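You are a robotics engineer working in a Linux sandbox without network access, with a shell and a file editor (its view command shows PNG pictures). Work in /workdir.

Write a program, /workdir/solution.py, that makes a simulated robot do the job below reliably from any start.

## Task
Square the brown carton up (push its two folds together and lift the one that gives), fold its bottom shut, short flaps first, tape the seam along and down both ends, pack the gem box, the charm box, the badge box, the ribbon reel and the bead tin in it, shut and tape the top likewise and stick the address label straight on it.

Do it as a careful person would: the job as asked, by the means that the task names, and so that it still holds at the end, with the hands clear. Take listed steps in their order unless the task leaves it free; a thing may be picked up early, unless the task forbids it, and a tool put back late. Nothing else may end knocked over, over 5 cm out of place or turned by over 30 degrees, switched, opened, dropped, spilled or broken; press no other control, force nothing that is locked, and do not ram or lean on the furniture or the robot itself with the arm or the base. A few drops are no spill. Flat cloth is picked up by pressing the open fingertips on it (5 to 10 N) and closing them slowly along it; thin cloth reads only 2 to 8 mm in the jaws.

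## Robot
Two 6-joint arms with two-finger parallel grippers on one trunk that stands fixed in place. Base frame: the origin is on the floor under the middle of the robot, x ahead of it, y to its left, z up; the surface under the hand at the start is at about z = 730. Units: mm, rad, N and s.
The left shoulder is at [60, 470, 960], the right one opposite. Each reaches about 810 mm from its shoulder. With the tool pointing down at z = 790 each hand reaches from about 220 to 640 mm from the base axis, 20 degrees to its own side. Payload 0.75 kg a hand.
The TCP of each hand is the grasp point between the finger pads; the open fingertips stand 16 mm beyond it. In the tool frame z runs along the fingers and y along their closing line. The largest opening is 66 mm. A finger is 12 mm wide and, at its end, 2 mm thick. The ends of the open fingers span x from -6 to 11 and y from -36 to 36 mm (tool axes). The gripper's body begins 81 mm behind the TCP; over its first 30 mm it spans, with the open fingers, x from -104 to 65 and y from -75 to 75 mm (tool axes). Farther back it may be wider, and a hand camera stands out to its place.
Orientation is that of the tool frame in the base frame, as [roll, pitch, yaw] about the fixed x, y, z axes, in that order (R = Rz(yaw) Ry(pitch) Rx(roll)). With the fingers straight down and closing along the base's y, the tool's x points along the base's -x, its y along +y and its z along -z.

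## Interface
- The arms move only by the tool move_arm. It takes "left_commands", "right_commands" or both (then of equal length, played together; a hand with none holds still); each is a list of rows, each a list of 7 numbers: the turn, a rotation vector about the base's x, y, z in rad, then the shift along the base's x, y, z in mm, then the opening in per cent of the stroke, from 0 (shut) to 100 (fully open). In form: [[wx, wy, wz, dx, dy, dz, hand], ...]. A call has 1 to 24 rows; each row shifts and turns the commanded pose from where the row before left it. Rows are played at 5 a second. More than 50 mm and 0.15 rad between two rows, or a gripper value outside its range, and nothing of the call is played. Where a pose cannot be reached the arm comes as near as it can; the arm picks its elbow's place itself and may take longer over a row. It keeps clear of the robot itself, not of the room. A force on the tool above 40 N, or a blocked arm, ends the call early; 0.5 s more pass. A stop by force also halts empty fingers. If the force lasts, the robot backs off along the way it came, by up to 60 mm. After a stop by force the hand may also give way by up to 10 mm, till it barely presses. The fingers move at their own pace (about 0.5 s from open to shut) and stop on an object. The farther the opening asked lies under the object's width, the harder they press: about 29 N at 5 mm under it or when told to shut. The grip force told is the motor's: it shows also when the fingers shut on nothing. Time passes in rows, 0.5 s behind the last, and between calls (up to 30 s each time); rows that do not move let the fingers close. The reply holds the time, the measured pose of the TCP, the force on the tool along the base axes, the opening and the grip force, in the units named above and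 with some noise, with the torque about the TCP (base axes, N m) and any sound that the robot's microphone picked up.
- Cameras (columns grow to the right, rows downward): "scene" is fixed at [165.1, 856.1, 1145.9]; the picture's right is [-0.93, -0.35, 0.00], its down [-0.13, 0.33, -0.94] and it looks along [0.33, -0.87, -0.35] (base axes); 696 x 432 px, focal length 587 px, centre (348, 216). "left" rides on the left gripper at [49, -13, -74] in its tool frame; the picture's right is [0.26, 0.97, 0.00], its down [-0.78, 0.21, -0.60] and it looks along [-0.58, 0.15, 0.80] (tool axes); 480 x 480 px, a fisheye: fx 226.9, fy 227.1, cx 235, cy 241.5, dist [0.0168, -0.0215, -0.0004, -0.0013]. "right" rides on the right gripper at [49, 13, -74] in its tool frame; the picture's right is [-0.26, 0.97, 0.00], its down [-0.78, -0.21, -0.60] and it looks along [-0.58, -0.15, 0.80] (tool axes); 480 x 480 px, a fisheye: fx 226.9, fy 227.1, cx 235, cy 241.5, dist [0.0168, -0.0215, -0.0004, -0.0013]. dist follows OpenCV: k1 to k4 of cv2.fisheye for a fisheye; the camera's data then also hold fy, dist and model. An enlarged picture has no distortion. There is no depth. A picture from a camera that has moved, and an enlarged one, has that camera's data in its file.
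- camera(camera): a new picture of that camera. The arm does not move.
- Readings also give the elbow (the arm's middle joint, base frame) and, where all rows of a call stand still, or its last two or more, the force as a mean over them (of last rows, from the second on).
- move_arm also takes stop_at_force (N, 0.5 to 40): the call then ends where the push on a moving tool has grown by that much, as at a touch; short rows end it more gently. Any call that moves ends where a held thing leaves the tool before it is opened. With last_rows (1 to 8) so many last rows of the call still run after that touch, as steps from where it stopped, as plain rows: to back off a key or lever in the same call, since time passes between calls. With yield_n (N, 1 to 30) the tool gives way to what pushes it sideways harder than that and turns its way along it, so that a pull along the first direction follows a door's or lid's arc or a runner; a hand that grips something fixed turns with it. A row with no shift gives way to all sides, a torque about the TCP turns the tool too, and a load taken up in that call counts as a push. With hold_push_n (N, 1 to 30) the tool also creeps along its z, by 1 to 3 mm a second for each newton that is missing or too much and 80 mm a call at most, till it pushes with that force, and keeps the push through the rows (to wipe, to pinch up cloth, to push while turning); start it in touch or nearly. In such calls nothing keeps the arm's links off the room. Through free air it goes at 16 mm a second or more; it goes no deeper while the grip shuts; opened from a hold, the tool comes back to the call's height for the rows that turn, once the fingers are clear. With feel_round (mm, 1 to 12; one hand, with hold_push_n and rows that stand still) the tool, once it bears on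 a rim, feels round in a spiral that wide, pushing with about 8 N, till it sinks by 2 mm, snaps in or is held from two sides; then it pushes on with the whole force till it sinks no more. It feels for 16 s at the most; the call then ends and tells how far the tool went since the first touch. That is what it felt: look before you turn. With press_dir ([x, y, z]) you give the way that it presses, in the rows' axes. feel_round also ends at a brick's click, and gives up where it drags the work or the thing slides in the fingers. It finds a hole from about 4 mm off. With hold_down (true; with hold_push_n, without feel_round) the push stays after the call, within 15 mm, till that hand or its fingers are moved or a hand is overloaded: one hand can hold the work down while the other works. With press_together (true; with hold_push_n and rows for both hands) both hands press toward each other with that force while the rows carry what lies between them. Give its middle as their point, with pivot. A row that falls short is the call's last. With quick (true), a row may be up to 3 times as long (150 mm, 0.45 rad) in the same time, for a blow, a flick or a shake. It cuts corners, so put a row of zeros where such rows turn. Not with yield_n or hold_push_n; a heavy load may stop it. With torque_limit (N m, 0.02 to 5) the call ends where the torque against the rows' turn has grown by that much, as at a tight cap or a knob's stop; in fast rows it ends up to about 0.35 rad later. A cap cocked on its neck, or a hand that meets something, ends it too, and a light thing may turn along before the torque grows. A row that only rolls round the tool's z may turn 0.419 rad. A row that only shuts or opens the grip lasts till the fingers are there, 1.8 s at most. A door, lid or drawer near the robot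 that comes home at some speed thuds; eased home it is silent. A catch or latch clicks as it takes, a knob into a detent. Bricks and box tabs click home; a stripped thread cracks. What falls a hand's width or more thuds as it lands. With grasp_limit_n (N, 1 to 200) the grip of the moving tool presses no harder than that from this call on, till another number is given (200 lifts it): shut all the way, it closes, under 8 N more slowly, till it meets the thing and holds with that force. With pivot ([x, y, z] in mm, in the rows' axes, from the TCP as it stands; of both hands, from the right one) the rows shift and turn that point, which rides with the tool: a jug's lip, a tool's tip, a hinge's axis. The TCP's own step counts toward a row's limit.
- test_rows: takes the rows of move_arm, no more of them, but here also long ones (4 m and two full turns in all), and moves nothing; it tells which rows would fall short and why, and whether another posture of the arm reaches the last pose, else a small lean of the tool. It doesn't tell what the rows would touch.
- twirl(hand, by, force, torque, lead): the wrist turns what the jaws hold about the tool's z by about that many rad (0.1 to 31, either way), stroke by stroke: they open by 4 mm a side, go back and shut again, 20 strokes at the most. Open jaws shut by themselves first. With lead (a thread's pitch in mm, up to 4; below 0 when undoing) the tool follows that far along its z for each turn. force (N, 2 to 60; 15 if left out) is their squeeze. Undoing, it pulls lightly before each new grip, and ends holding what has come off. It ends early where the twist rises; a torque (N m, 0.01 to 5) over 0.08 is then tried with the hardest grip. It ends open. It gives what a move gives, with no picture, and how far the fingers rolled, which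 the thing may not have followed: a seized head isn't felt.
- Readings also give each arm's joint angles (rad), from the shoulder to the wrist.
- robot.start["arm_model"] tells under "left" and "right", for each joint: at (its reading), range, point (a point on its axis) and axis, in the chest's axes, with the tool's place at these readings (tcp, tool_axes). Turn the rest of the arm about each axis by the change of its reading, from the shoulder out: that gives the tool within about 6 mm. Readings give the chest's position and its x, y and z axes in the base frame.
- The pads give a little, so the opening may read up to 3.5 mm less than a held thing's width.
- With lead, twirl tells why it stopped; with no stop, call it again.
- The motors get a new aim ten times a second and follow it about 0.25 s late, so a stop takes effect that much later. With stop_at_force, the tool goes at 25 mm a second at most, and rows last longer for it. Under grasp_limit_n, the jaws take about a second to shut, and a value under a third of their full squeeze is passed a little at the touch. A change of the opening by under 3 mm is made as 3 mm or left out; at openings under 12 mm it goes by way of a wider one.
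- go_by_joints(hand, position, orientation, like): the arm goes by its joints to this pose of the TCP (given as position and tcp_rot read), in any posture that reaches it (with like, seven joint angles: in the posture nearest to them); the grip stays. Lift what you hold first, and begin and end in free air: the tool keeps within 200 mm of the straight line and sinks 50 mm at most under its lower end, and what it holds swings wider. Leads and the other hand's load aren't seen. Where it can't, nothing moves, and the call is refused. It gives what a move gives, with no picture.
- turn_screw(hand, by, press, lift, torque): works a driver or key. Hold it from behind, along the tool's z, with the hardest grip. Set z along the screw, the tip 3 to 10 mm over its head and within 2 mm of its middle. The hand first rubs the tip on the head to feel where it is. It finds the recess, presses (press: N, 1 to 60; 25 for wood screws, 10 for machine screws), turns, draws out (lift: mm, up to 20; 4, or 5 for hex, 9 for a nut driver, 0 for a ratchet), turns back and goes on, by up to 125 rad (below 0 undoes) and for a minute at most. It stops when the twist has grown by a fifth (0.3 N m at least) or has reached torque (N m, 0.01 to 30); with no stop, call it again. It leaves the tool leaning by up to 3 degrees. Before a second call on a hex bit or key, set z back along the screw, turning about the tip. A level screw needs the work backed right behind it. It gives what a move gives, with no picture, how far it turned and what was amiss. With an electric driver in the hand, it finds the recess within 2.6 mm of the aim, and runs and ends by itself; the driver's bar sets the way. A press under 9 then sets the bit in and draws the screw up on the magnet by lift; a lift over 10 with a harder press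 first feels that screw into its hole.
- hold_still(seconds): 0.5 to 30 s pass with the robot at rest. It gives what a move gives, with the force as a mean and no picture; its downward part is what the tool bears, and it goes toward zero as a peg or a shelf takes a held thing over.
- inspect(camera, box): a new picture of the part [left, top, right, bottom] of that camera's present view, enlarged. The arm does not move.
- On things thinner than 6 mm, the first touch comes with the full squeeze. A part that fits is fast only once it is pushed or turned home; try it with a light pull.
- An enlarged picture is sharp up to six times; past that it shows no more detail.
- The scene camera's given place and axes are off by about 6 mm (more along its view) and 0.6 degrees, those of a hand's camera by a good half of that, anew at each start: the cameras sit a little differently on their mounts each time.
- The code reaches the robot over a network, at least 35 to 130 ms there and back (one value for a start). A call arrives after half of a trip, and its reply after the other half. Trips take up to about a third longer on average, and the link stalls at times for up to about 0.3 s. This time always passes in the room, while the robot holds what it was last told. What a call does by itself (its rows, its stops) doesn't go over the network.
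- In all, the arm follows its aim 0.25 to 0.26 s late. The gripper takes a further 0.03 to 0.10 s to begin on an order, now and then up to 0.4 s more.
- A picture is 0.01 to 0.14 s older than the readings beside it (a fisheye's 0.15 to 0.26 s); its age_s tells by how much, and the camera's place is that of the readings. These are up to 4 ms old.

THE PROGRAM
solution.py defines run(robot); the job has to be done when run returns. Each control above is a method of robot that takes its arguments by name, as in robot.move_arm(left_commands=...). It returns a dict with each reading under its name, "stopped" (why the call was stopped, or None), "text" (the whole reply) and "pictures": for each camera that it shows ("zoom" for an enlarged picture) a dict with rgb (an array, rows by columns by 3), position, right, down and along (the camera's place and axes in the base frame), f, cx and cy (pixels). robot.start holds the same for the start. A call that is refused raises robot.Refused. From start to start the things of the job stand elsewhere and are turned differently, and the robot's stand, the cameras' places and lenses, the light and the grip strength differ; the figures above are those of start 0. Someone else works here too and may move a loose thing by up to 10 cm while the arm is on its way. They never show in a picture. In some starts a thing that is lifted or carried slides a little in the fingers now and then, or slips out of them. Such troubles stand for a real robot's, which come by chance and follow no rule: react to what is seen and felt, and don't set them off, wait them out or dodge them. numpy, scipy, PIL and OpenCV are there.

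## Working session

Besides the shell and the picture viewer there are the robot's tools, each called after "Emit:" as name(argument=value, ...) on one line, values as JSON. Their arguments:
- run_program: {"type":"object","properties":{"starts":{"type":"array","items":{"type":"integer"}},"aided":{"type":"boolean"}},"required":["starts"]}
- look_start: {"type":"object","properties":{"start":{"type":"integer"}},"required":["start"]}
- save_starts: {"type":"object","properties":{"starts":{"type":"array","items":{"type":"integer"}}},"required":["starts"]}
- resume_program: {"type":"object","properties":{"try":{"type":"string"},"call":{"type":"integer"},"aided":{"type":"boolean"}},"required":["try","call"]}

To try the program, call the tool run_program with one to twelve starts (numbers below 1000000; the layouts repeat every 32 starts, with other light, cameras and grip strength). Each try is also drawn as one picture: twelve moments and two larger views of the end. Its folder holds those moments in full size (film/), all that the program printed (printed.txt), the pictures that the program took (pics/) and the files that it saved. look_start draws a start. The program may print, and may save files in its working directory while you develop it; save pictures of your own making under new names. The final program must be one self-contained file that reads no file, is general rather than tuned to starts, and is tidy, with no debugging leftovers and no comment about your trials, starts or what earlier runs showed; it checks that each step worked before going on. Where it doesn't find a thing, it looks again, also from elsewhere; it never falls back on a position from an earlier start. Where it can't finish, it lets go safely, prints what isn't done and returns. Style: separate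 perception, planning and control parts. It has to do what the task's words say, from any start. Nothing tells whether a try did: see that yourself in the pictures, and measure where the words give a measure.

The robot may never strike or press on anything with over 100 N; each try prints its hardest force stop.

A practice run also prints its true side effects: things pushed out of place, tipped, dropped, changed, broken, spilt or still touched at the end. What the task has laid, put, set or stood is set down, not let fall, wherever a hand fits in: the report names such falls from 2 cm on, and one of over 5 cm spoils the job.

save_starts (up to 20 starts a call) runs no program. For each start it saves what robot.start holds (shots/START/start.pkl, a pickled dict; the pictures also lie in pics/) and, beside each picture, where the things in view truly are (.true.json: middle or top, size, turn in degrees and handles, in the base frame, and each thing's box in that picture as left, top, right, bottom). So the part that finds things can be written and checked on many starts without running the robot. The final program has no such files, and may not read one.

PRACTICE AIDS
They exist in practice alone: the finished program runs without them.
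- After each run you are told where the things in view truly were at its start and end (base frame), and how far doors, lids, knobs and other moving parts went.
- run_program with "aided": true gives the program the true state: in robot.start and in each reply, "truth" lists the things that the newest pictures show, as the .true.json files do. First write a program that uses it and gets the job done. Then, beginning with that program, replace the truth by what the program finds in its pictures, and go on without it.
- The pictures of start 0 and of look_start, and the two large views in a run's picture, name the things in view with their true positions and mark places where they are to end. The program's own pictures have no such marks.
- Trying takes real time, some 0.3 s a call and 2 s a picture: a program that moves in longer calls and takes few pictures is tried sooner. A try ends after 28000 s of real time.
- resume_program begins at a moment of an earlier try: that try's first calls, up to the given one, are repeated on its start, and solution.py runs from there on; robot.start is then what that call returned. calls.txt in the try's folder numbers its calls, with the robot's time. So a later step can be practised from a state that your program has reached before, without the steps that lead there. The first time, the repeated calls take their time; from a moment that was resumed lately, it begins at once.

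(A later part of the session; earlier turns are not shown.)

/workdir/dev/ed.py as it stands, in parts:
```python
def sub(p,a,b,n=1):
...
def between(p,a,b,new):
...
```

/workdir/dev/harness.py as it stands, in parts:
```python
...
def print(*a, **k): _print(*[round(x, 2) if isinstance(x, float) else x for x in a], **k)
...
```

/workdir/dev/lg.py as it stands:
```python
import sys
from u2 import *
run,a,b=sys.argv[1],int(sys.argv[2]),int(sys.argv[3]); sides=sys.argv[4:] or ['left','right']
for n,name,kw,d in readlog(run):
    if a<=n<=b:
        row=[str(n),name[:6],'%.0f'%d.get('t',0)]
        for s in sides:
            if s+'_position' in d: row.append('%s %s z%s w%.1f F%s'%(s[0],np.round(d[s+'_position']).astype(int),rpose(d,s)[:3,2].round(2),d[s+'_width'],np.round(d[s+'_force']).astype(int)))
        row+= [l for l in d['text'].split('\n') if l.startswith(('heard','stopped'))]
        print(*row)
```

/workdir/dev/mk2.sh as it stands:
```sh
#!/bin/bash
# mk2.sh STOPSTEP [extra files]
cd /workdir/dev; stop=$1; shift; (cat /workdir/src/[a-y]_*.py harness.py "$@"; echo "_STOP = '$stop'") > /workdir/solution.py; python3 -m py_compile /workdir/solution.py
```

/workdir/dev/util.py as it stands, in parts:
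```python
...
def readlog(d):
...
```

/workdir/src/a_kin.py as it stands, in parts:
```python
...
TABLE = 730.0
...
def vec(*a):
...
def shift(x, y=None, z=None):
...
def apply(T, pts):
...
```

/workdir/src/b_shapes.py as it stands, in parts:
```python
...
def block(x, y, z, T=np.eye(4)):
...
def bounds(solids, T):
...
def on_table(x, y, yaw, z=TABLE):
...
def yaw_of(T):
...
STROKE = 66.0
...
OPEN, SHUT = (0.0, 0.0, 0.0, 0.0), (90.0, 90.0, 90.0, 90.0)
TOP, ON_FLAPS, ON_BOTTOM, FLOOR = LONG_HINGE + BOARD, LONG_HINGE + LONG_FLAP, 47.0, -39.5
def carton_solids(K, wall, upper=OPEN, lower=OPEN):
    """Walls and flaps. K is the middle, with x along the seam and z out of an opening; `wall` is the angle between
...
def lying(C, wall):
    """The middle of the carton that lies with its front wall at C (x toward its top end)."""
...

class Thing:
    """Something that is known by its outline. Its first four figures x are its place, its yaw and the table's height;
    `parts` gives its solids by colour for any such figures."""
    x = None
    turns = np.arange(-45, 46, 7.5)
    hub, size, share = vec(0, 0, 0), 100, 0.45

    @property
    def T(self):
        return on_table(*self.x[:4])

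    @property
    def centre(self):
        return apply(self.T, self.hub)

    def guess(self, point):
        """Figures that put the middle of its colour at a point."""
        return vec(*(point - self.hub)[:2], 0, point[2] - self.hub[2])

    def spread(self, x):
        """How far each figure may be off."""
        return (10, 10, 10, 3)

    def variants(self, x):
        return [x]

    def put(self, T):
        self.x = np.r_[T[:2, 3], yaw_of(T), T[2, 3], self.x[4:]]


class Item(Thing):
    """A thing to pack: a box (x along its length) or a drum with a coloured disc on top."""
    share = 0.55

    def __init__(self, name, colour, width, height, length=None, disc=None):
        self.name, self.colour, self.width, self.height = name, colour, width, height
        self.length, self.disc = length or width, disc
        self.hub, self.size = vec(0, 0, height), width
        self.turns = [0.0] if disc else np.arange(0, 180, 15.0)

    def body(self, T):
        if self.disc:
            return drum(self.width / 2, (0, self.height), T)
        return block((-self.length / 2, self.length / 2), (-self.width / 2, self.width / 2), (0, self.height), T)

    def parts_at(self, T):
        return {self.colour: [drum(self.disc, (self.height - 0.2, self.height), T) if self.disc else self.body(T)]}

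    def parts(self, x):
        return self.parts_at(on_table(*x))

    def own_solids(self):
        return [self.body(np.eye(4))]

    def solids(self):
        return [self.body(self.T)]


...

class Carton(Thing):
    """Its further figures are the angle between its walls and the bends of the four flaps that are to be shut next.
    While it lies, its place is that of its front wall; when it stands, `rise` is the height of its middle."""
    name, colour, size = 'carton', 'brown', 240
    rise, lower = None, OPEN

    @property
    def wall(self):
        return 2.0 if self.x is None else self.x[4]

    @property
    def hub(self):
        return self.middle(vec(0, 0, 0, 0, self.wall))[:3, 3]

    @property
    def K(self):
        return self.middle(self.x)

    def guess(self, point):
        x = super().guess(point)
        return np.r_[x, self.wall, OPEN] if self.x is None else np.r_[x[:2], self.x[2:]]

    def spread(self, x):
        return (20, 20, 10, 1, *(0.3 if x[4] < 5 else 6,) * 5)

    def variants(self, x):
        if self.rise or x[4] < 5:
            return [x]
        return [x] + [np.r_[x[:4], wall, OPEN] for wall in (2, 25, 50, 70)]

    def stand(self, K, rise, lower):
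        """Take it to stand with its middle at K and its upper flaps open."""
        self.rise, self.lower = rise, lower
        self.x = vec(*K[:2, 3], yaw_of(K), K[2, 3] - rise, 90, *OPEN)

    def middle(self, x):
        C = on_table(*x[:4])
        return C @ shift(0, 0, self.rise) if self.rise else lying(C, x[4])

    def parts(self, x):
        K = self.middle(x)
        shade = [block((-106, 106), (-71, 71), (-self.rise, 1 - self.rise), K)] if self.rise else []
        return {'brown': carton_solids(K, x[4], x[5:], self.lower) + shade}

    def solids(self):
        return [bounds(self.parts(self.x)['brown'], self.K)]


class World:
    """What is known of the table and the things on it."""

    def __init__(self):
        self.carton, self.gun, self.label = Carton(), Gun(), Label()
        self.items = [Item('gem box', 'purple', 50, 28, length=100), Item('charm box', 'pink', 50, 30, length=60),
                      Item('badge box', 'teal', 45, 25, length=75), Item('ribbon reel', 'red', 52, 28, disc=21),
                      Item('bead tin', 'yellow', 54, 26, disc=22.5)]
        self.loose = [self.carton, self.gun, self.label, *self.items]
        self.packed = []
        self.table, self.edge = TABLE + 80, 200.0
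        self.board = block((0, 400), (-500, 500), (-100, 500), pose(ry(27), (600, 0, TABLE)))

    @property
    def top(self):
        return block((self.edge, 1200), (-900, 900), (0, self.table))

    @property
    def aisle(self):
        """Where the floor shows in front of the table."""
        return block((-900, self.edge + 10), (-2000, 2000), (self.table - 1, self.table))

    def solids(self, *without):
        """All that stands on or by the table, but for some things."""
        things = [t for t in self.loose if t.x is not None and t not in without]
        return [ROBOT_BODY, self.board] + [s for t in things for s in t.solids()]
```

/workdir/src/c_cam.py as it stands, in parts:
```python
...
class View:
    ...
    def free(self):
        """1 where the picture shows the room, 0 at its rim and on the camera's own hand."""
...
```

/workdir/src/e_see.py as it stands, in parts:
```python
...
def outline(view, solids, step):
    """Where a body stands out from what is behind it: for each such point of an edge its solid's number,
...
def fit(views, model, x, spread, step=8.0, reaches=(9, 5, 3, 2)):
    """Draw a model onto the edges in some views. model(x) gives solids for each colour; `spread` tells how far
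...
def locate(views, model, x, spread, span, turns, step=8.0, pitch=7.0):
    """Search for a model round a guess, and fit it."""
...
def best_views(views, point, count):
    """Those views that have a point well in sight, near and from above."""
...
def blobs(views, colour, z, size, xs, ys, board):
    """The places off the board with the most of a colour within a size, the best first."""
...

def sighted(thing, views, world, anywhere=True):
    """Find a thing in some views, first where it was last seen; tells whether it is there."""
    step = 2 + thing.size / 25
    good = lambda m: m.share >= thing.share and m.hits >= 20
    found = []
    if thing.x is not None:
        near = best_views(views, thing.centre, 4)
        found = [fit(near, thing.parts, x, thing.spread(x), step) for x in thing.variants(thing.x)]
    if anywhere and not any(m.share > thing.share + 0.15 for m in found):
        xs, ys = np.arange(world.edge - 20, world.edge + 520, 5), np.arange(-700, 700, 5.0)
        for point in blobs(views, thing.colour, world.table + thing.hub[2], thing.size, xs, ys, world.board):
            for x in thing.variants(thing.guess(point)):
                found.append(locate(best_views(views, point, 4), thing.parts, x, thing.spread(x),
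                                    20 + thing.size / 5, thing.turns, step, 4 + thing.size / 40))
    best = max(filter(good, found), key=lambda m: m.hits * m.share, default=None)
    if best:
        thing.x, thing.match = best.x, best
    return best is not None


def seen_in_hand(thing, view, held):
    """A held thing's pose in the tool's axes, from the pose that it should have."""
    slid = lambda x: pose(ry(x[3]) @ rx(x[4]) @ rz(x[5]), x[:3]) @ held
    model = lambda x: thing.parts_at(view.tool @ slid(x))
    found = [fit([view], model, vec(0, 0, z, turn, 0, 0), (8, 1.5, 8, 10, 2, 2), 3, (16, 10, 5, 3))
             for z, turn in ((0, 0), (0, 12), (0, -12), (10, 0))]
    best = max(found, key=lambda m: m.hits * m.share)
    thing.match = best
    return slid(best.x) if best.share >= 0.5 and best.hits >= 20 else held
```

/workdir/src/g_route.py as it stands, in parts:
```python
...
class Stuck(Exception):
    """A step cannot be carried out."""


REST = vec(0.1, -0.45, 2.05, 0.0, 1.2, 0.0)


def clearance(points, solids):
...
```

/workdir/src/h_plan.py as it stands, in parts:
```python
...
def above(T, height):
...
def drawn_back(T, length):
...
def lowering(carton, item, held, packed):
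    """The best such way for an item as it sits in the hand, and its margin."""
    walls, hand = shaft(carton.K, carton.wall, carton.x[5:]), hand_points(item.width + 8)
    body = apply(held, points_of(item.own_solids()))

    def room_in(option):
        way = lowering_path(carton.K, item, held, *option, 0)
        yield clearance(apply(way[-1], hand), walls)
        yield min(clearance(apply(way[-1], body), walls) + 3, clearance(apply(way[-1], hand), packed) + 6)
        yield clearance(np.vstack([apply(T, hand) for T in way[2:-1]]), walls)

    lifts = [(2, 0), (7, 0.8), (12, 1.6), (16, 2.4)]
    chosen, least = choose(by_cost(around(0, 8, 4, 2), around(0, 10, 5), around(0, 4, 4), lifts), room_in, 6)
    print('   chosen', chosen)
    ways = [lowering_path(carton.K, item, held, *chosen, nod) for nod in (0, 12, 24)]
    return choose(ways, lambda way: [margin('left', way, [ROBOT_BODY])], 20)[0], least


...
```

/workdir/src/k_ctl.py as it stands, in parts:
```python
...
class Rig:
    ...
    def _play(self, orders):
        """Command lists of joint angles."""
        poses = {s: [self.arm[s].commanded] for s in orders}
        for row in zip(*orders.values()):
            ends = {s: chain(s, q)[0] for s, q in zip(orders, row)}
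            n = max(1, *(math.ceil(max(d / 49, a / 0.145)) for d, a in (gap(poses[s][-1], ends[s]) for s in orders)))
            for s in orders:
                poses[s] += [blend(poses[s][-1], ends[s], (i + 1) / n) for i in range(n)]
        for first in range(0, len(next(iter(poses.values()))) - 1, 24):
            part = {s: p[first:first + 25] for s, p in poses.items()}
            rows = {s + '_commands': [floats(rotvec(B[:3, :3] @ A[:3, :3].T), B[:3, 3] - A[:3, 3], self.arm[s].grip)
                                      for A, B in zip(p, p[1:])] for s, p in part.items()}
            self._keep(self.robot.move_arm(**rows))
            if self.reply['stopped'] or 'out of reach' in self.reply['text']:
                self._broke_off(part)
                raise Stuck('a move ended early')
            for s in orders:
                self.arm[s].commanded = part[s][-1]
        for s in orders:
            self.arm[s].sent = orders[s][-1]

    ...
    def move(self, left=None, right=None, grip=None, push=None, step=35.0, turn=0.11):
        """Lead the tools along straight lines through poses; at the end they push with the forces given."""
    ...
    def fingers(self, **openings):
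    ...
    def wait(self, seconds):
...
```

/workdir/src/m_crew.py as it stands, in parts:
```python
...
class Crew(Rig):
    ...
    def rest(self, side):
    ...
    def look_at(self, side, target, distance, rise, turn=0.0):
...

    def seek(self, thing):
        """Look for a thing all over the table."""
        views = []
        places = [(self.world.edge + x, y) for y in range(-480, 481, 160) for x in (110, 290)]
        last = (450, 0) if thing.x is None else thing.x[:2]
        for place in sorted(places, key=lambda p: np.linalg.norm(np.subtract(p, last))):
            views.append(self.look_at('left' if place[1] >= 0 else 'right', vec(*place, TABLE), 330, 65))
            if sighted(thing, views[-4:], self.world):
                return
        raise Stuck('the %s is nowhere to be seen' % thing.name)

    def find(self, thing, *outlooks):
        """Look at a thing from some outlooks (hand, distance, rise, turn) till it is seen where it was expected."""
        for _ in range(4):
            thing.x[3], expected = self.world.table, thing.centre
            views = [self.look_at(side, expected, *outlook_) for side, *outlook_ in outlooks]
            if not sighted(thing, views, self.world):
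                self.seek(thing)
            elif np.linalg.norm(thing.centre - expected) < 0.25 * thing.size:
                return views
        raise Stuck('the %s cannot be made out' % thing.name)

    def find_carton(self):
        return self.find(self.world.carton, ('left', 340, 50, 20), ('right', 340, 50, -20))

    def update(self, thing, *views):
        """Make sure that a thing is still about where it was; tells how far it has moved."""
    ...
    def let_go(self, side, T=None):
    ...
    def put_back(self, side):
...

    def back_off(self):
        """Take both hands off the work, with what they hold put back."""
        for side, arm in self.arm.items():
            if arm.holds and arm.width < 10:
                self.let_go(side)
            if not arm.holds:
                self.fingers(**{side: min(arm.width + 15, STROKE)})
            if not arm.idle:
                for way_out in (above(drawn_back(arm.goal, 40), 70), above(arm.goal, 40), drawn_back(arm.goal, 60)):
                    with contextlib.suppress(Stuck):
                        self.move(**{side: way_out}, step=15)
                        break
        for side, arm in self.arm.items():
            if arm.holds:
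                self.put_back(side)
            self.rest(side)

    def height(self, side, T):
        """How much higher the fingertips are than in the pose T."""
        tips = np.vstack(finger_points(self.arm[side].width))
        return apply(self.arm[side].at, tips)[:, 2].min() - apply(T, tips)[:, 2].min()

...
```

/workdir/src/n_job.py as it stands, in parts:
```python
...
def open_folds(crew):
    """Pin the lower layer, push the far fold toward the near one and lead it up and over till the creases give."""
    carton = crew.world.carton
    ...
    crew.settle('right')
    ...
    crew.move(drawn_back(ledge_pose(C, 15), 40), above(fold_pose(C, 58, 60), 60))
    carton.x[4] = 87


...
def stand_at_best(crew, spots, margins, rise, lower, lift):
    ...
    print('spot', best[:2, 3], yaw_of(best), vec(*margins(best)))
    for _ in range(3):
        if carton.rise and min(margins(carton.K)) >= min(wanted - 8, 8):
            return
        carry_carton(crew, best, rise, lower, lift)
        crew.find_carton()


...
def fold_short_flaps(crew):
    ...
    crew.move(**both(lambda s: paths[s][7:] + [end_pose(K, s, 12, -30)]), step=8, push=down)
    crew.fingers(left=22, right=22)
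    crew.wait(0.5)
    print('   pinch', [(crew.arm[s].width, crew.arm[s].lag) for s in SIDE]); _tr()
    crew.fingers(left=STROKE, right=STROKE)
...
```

```bash
cd /workdir; cat dev/u2.py | head -60
```

```text
import time,json,glob,pickle,os,sys
for _f in sorted(glob.glob('/workdir/src/[a-y]_*.py')): exec(compile(open(_f).read(),_f,'exec'))
exec('\n'.join(open('/workdir/dev/util.py').read().split('\n')[2:]).replace('def ortho','def ortho0').replace('def grid','def tile'))
np.set_printoptions(precision=2,suppress=True,linewidth=200)
def loadviews(run,name='survey'):
    ds,extra=pickle.load(open(f'/workdir/runs/{run}/{name}.pkl','rb')); out=[]
    for d in ds:
        v=View.__new__(View); v.__dict__.update(d); v.tints={}; out.append(v)
    return out,extra
def calibrated(run):
    f=f'/tmp/cal2_{run}.pkl'; V,T=loadviews(run)
    if not os.path.exists(f): pickle.dump(calibrate(V),open(f,'wb'))
    c,marks,n=pickle.load(open(f,'rb')); T['marks']=marks
    for v in V: v.on_tool=c[v.side][1]; v.tool=chain(v.side,v.q+c[v.side][0])[0]; v.T=v.tool@v.on_tool
    for s in SIDE:
        W=[v for v in V if v.side==s]; w=table_white(W)
        for v in W: v.white=w
    return V,T,c
def overlay(v,parts,crop=None,s=3,step=4,base=None):
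    im=cv2.resize(v.rgb if base is None else np.dstack([(np.clip(v.tint(base),0,1)*255).astype(np.uint8)]*3),None,fx=s,fy=s,interpolation=cv2.INTER_CUBIC); A=[]
    for col,so in parts.items():
        k,own,n=outline(v,so,step)
        if not len(k): continue
        px=(v.project(placed(so,k,own))+0.5)*s-0.5; A.append(px)
        for p in px: cv2.circle(im,tuple(np.round(p).astype(int).tolist()),1,(0,255,0),-1)
    if crop and A:
        A=np.vstack(A); c=((A.min(0)+A.max(0))/2).astype(int); c=np.clip(c,crop//2,480*s-crop//2); im=im[c[1]-crop//2:c[1]+crop//2,c[0]-crop//2:c[0]+crop//2]
    return im
class _Unp(pickle.Unpickler):
    def persistent_load(self,n): return None if n=='log' else globals()[n]
    def find_class(self,m,n): return globals()[n] if n in globals() and not m.startswith(('numpy','scipy','builtins')) else super().find_class(m,n)
def state(run,step): return _Unp(open(f'/workdir/runs/{run}/state_{step}.pkl','rb')).load()[2]
def views(run):
    out={}
    for n,d in _Unp(open(f'/workdir/runs/{run}/views.pkl','rb')).load():
        v=View.__new__(View); v.__dict__.update(d); v.tints={}; out[n]=v
    return out
```

```bash
cd /workdir/dev; cat ed.py; python3 - <<'E'
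from ed import *
sub('g_route.py', '''    """A step cannot be carried out."""
''', '''    """A step cannot be carried out."""


class Slipped(Stuck):
    """Something has left the fingers."""
''')
sub('k_ctl.py', '''                raise Stuck('a move ended early')
''', '''                raise Slipped('the grip was lost') if 'left the tool' in self.reply['text'] else Stuck('a move ended early')
''')
sub('n_job.py', '''    crew.fingers(left=22, right=22)
    crew.wait(0.5)
''', '''    for _ in range(3):
        with contextlib.suppress(Slipped):
            crew.fingers(left=22, right=22)
            break
    crew.wait(0.5)
''')
E
./mk2.sh label
```

```text
def sub(p,a,b,n=1):
    p='/workdir/src/'+p; s=open(p).read(); assert s.count(a)>=1,('missing',a); assert n==0 or s.count(a)==n,('count',s.count(a),a); open(p,'w').write(s.replace(a,b))
def between(p,a,b,new):
    p='/workdir/src/'+p; s=open(p).read(); i=s.index(a); j=s.index(b,i+1) if b else len(s); open(p,'w').write(s[:i]+new+s[j:])
```

Emit:
resume_program(try="083_start1", call=511, aided=true)

```text
start 1: the program ran to its end; ended at 940 s after 56 calls; force stops 0; side effects: oc carton back top is still touched; oc carton front top is still touched; picture: runs/084_start1/film.png
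truly, at the start (base frame, mm): brown carton middle [460.0, 80.0, 732.0], turned -90.0 degrees; gem box middle [380.0, 421.0, 744.0], turned -55.0 degrees; brown carton inside top [420.0, 80.0, 808.0], turned -90.0 degrees; charm box middle [486.0, 463.0, 745.0], turned 130.0 degrees; badge box middle [359.0, 238.0, 742.0], turned -20.0 degrees; ribbon reel middle [455.0, 284.0, 744.0], turned 162.0 degrees; bead tin middle [622.0, 427.0, 743.0], turned 68.0 degrees; address label middle [515.0, -440.0, 805.0], turned -90.0 degrees; brown carton back bottom flap middle [376.0, -70.0, 741.0], turned to 0.0 degrees (shut 90.0, open 0.0); brown carton back wall middle [460.0, -70.0, 741.0], turned to 178.0 degrees (shut 90.0, open 0.0); brown carton front bottom flap middle [376.0, 80.0, 732.0], turned to 0.0 degrees (shut 90.0, open 0.0); brown carton left bottom flap middle [380.0, 115.0, 738.0], turned to 0.0 degrees (shut 90.0, open 0.0); brown carton left wall middle [460.0, 115.0, 738.0], turned to 2.0 degrees (shut 90.0, open 0.0); brown carton back top flap middle [544.0, -70.0, 741.0], turned to 0.0 degrees (shut 90.0, open 0.0); brown carton front top flap middle [544.0, 80.0, 732.0], turned to 0.0 degrees (shut 90.0, open 0.0); brown carton left top flap middle [540.0, 115.0, 738.0], turned to 0.0 degrees (shut 90.0, open 0.0)
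truly, at the end (base frame, mm): brown carton middle [383.0, -126.0, 777.0], turned 148.0 degrees; gem box middle [460.0, -57.0, 750.0], turned -121.0 degrees; badge box middle [403.0, -76.0, 777.0], turned 54.0 degrees; bead tin middle [455.0, -26.0, 777.0], turned 127.0 degrees; address label middle [515.0, -440.0, 805.0], turned -90.0 degrees; brown carton right top flap middle [363.0, -25.0, 819.0], turned to 89.7 degrees (shut 90.0, open 0.0); brown carton right wall middle [332.0, -3.0, 777.0], turned to 92.2 degrees (shut 90.0, open 0.0); brown carton back top flap middle [449.0, -32.0, 823.0], turned to 89.4 degrees (shut 90.0, open 0.0); brown carton front top flap middle [403.0, -94.0, 823.0], turned to 89.6 degrees (shut 90.0, open 0.0); red tape gun middle [503.0, -285.0, 759.0], turned 3.0 degrees; brown carton back wall middle [470.0, 0.0, 777.0], turned to 87.8 degrees (shut 90.0, open 0.0); brown carton left top flap middle [489.0, -101.0, 819.0], turned to 89.7 degrees (shut 90.0, open 0.0); label feeder middle [541.0, -440.0, 767.0], turned -90.0 degrees; brown carton left bottom flap middle [489.0, -101.0, 735.0], turned to 89.7 degrees (shut 90.0, open 0.0); brown carton left wall middle [521.0, -123.0, 777.0], turned to 92.2 degrees (shut 90.0, open 0.0); carton leaflet middle [777.0, 5.0, 863.0], turned -90.0 degrees
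truly, parts that move: brown carton back bottom flap turns from 90 (shut) to 0 (open) degrees: 0 at the start, 0 to 90.1 on the way, 90 at the end; brown carton back wall turns from 90 (shut) to 0 (open) degrees: 178 at the start, 87.8 to 178 on the way, 87.8 at the end; brown carton front bottom flap turns from 90 (shut) to 0 (open) degrees: 0 at the start, 0 to 90.2 on the way, 90.1 at the end; brown carton left bottom flap turns from 90 (shut) to 0 (open) degrees: 0 at the start, 0 to 89.9 on the way, 89.7 at the end; brown carton left wall turns from 90 (shut) to 0 (open) degrees: 2 at the start, 2 to 92.2 on the way, 92.2 at the end; brown carton back top flap turns from 90 (shut) to 0 (open) degrees: 0 at the start, 0 to 90.3 on the way, 89.4 at the end; brown carton front top flap turns from 90 (shut) to 0 (open) degrees: 0 at the start, 0 to 90.3 on the way, 89.6 at the end; brown carton left top flap turns from 90 (shut) to 0 (open) degrees: 0 at the start, 0 to 146.9 on the way, 89.7 at the end
resumed 083_start1/state_topspot.key 0.5
   pinch [(22.8, array([-2.2,  1.6, -0.9])), (23.1, array([ 0.2, -3.2,  0.1]))]
 [520] [373.0, -119.0, 777.0] 146.0 90 BBF=90 BTF=0 BW=88 LBF=90 LTF=147 LW=92 RTF=149 RW=92
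   [529] carton [418 -60 145 730  87  85  85   1   2] 0.69 err [ 0.9 -2.9 -0.4] 0.4 | BBF=90 BTF=0 BW=88 FTF=1 LBF=90 LTF=82 LW=92 RTF=83 RW=92
== short2 done at call 530 (cpu 0)
pin [-0.1  0.3  2. ]
hold [1.3 0.9 1.9]
== long2 done at call 551 (cpu 0)
   [557] carton [428 -66 147 729  88  90  90  90  90] 0.74 err [ 1.3 -3.3 -1.1] -0.6 | BBF=90 BTF=90 BW=88 FTF=90 LBF=90 LTF=90 LW=92 RTF=90 RW=92
gun width 21.9
   [567] STOP stopped in row 5 (right hand): the held thing left the tool; the commanded pose is now the measured one <tape_seam:1917 take_gun:1910>
FAILED Slipped('the grip was lost') [('tape_seam', 1917), ('take_gun', 1910), ('move', 1493), ('_play', 1457)]
```

```bash
cd /workdir/dev; python3 lg.py 084_start1 44 56 right; python3 - <<'E'
from u2 import *
L = readlog('084_start1')
for n,name,kw,d in L[-2:]:
    print(n,name,{k:(np.round(v,1).tolist() if k.endswith('commands') else v) for k,v in kw.items()}); print('\n'.join(l for l in d['text'].split('\n') if not l.startswith(('left','chest')))); print('---')
E
```

```text
566 move_arm {'right_commands': [[-0.0, 0.0, -0.0, 0.0, 0.0, 0.0, 0.0], [0.0, 0.0, 0.0, 0.0, 0.0, 0.0, 0.0], [0.0, 0.0, 0.0, 0.0, 0.0, 0.0, 0.0]]}
t: 937.8
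right_position: [454.5, -315.4, 751.2]
right_tcp_rot: [-3.108, -0.675, -0.043]
right_force: [4.0, 3.9, -2.7]
right_mean force: [3.45, 3.33, -3.91]
right_torque: [-0.05, -0.25, -0.15]
right_width: 21.9
right_finger_force: 24.8
right_joint angles: [0.517, 0.534, 0.0, 2.246, -2.234, 0.394, -0.421]
right_elbow: [236.9, -369.1, 1187.9]
right joints allow a turn about the tool's z of: [3.491, -2.618]
---
567 move_arm {'right_commands': [[0.0, -0.0, 0.0, 3.9, 1.1, 19.7, 0.0], [0.0, 0.0, 0.0, -0.6, 0.4, 14.3, 0.0], [0.0, 0.0, 0.0, -0.6, 0.5, 14.3, 0.0], [0.0, 0.0, 0.0, -0.5, 0.6, 14.4, 0.0], [0.0, -0.0, 0.0, 0.6, 1.3, 15.4, 0.0], [0.0, -0.0, 0.0, 2.5, 2.4, 17.3, 0.0], [0.0, -0.0, 0.0, -0.5, 0.7, 14.8, 0.0], [0.0, -0.0, 0.0, -0.3, -0.3, 14.9, 0.0], [0.0, -0.0, 0.0, -0.4, 0.6, 14.8, 0.0], [0.0, -0.0, 0.0, -0.4, 0.5, 14.9, 0.0], [0.0, -0.0, 0.0, -0.4, 0.3, 14.9, 0.0], [0.0, -0.0, 0.0, -0.5, 0.2, 14.9, 0.0], [0.0, -0.0, 0.0, -0.5, 0.1, 14.8, 0.0], [0.0, -0.0, 0.0, -0.6, 0.1, 14.8, 0.0]]}
t: 940.1
right_position: [459.5, -312.2, 824.4]
right_tcp_rot: [-3.082, -0.7, -0.054]
right_force: [0.3, -0.6, -0.6]
right_torque: [-0.09, -0.06, 0.0]
right_width: 0.0
right_finger_force: 18.4
right_joint angles: [0.513, 0.305, 0.0, 2.258, -1.792, 0.307, -0.895]
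right_elbow: [188.1, -398.0, 1228.0]
right joints allow a turn about the tool's z of: [4.014, -2.094]
stopped in row 5 (right hand): the held thing left the tool; the commanded pose is now the measured one
---
```

View /workdir/runs/084_start1/film.png

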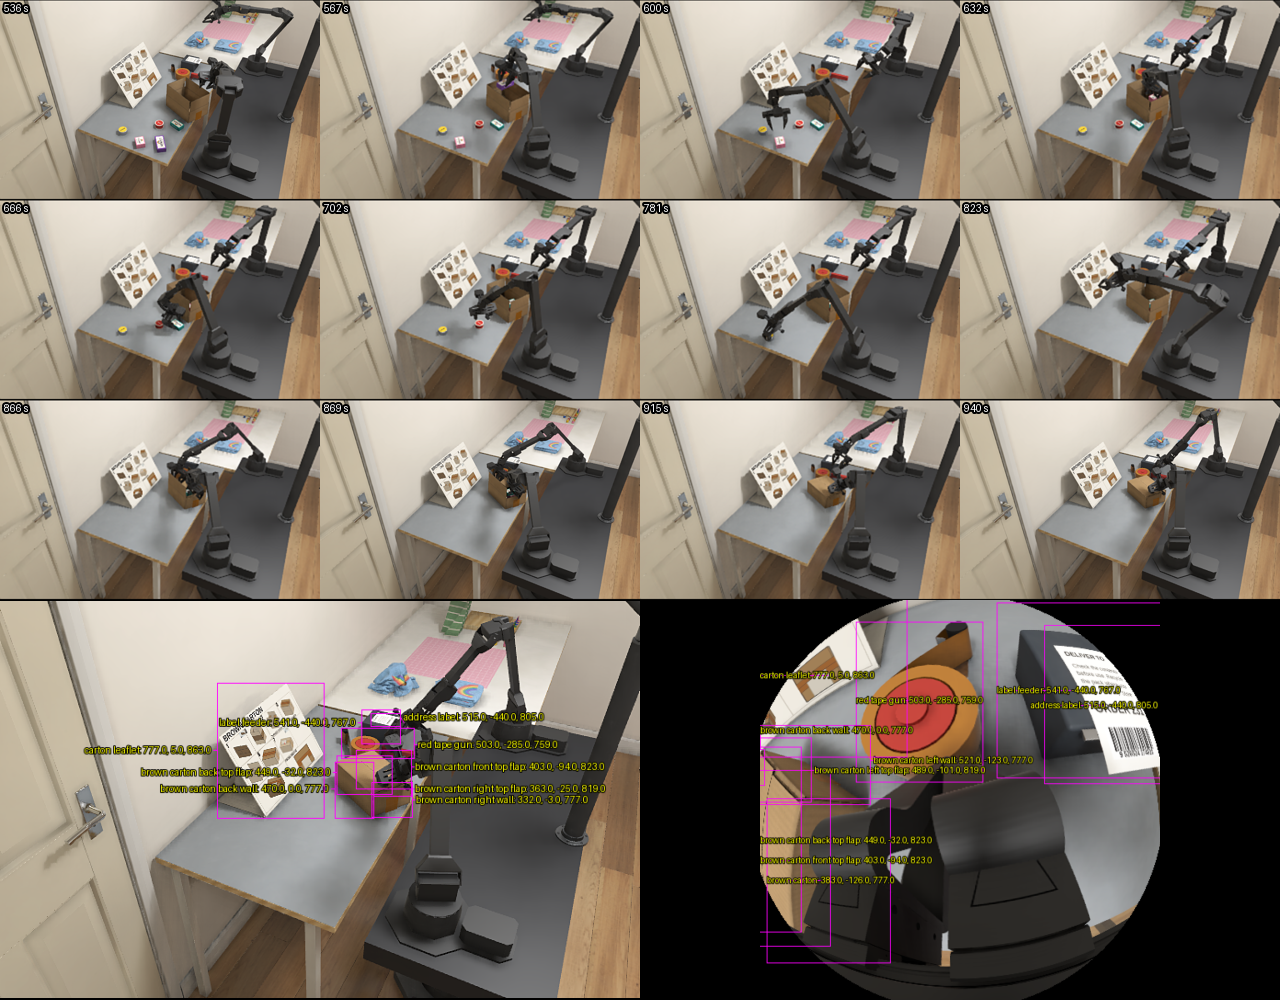

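```bash
cd /workdir/dev; python3 - <<'E'
from ed import *
# ---- things: variants and doubts
between('b_shapes.py', 'class Thing:', 'class Item(Thing):', '''class Thing:
    """Something that is known by its outline. Its first four figures x are its place, its yaw and the table's height;
    `parts` gives its solids by colour for any such figures. `doubts` are other figures that it may have by now."""
    x, doubts = None, ()
    turns = np.arange(-45, 46, 7.5)
    hub, size, share = vec(0, 0, 0), 100, 0.45

    @property
    def T(self):
        return on_table(*self.x[:4])

    @property
    def centre(self):
        return self.centre_at(self.x)

    def centre_at(self, x):
        """The middle of its colour."""
        return apply(on_table(*x[:4]), self.hub)

    def variants(self):
        return [np.zeros(4) if self.x is None else self.x, *self.doubts]

    def spread(self, x):
        """How far each figure may be off."""
        return (10, 10, 10, 3)

    def put(self, T):
        self.x = np.r_[T[:2, 3], yaw_of(T), T[2, 3], self.x[4:]]

    def expect(self, x, *doubts):
        """Take it to have new figures, unless the next look shows the old ones or some others."""
        self.x, self.doubts = x, [self.x, *doubts]


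''')
between('b_shapes.py', 'class Carton(Thing):', 'class World:', '''class Carton(Thing):
    """Its further figures are the angle between its walls, the bends of the four flaps that are to be shut next, and
    the height of its middle when it stands. While it lies that height is 0, and its place is that of its front wall."""
    name, colour, size = 'carton', 'brown', 240

    @property
    def wall(self):
        return self.x[4]

    @property
    def bends(self):
        return self.x[5:9]

    @property
    def rise(self):
        return round(self.x[9])

    @property
    def K(self):
        return self.middle(self.x)

    def middle(self, x):
        C = on_table(*x[:4])
        return C @ shift(0, 0, round(x[9])) if round(x[9]) else lying(C, x[4])

    def centre_at(self, x):
        return self.middle(x)[:3, 3]

    def variants(self):
        return [vec(0, 0, 0, 0, 2, *OPEN, 0) if self.x is None else self.x, *self.doubts]

    def spread(self, x):
        return (20, 20, 10, 1, *(0.3 if x[4] < 5 else 6,) * 5, 0.01)

    def standing(self, K, rise):
        """Its figures with its middle at K and its upper flaps open."""
        return vec(*K[:2, 3], yaw_of(K), K[2, 3] - rise, 90, *OPEN, rise)

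    def bent(self, short, far, near):
        """Its figures with the upper flaps at other bends."""
        return np.r_[self.x[:5], short, short, near, far, self.x[9]]

    def parts(self, x):
        K, rise = self.middle(x), round(x[9])
        shade = [block((-106, 106), (-71, 71), (-rise, 1 - rise), K)] if rise else []
        return {'brown': carton_solids(K, x[4], x[5:9], SHUT if rise == ON_BOTTOM else OPEN) + shade}

    def solids(self):
        return [bounds(self.parts(self.x)['brown'], self.K)]


''')
between('e_see.py', 'def sighted(', 'def seen_in_hand', '''def sighted(thing, views, world, anywhere=True):
    """Find a thing in some views, first where it was last seen; tells whether it is there."""
    step = 2 + thing.size / 25
    good = lambda m: m.share >= thing.share and m.hits >= 20
    found, variants = [], thing.variants()
    if thing.x is not None:
        near = best_views(views, thing.centre, 4)
        found = [fit(near, thing.parts, x, thing.spread(x), step) for x in variants]
    if anywhere and not any(m.share > thing.share + 0.15 for m in found):
        xs, ys = np.arange(world.edge - 20, world.edge + 520, 5), np.arange(-700, 700, 5.0)
        height = world.table + thing.centre_at(variants[0])[2] - variants[0][3]
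        for point in blobs(views, thing.colour, height, thing.size, xs, ys, world.board):
            for x in variants:
                x = np.r_[x[:2] + (point - thing.centre_at(x))[:2], x[2], world.table, x[4:]]
                found.append(locate(best_views(views, point, 4), thing.parts, x, thing.spread(x),
                                    20 + thing.size / 5, thing.turns, step, 4 + thing.size / 40))
    best = max(filter(good, found), key=lambda m: m.hits * m.share, default=None)
    if best:
        thing.x, thing.match = best.x, best
    return best is not None


''')
sub('h_plan.py', 'carton.wall, carton.x[5:])', 'carton.wall, carton.bends)')
sub('h_plan.py', "    print('   chosen', chosen)\n", '')
sub('k_ctl.py', '''    @property
    def points(self):''', '''    @property
    def busy(self):
        return self.holds is not None or self.push.any()

    @property
    def points(self):''')
between('m_crew.py', '    def seek(self', '    def find_carton', '''    def seek(self, thing):
        """Look for a thing all over the table, with the hands that are free."""
        views = []
        places = [(self.world.edge + x, y) for y in range(-480, 481, 160) for x in (110, 290)]
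        last = (450, 0) if thing.x is None else thing.x[:2]
        for place in sorted(places, key=lambda p: np.linalg.norm(np.subtract(p, last))):
            side = 'left' if place[1] >= 0 else 'right'
            if not self.arm[side].busy:
                views.append(self.look_at(side, vec(*place, TABLE), 330, 65))
                if sighted(thing, views[-4:], self.world):
                    return
        raise Stuck('the %s is nowhere to be seen' % thing.name)

    def find(self, thing, *outlooks):
        """Look at a thing from some outlooks (hand, distance, rise, turn) till it is seen where it was expected."""
        for _ in range(4):
            thing.x[3], expected = self.world.table, thing.centre
            views = [self.look_at(side, expected, *outlook_) for side, *outlook_ in outlooks]
            if not sighted(thing, views, self.world):
                self.seek(thing)
            elif np.linalg.norm(thing.centre - expected) < 0.25 * thing.size:
                thing.doubts = ()
                return views
        raise Stuck('the %s cannot be made out' % thing.name)

''')
between('m_crew.py', '    def back_off(self', '    def height', '''    def back_off(self, sides):
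        """Take some hands off the work, with what they hold put back."""
        for side in sides:
            arm = self.arm[side]
            if arm.holds and arm.width < 10:
                self.let_go(side)
            if not arm.holds:
                with contextlib.suppress(Stuck):
                    self.fingers(**{side: min(arm.width + 15, STROKE)})
        for side in sides:
            arm = self.arm[side]
            if not arm.idle:
                for way_out in (above(drawn_back(arm.goal, 40), 70), above(arm.goal, 40), drawn_back(arm.goal, 60)):
                    with contextlib.suppress(Stuck):
                        self.move(**{side: way_out}, step=15)
                        break
        for side in sorted(sides, key=lambda s: self.arm[s].busy):
            with contextlib.suppress(Stuck, self.robot.Refused):
                if self.arm[side].holds:
                    self.put_back(side)
                self.rest(side)

''')
sub('n_job.py', "    carton.x[4] = 87\n", "    carton.expect(*(np.r_[carton.x[:4], wall, OPEN, 0] for wall in (87, 70, 50, 25, 2)))\n")
E
grep -n "carton.stand\|carton.x\[\|\.lower\|carton.put" /workdir/src/*.py
```

```text
/workdir/src/h_plan.py:47:    if min(margins(carton.T)) >= 10 and abs(carton.x[2]) < 18:
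/workdir/src/h_plan.py:49:    options = by_cost(around(490, 60, 15), around(carton.x[1], 120, 15), around(0, 12, 6))
/workdir/src/h_plan.py:50:    return choose([on_table(*o, carton.x[3]) for o in options], margins, 20)[0]
/workdir/src/h_plan.py:142:    return [on_table(*o, world.carton.x[3] + rise) for o in by_cost(around(x, 60, 12), around(y, 90, 15), around(yaw, 18, 6))]
/workdir/src/h_plan.py:159:        middles = [K0, *kept_up([blend(K0, end, t) for t in np.linspace(0, 1, 9)], body, carton.x[3], lift), end]
/workdir/src/n_job.py:21:    crew.world.carton.put(spot)
/workdir/src/n_job.py:57:    carton.expect(*(np.r_[carton.x[:4], wall, OPEN, 0] for wall in (87, 70, 50, 25, 2)))
/workdir/src/n_job.py:89:    crew.world.carton.stand(K, rise, lower)
/workdir/src/n_job.py:129:    carton.x[5:7] = 85
/workdir/src/n_job.py:159:    carton.x[5:] = 90
/workdir/src/n_job.py:238:    carton.stand(middles[-1] @ pose(rx(180)), ON_BOTTOM, SHUT)
/workdir/src/n_job.py:239:    carton.x[3] = world.table
```

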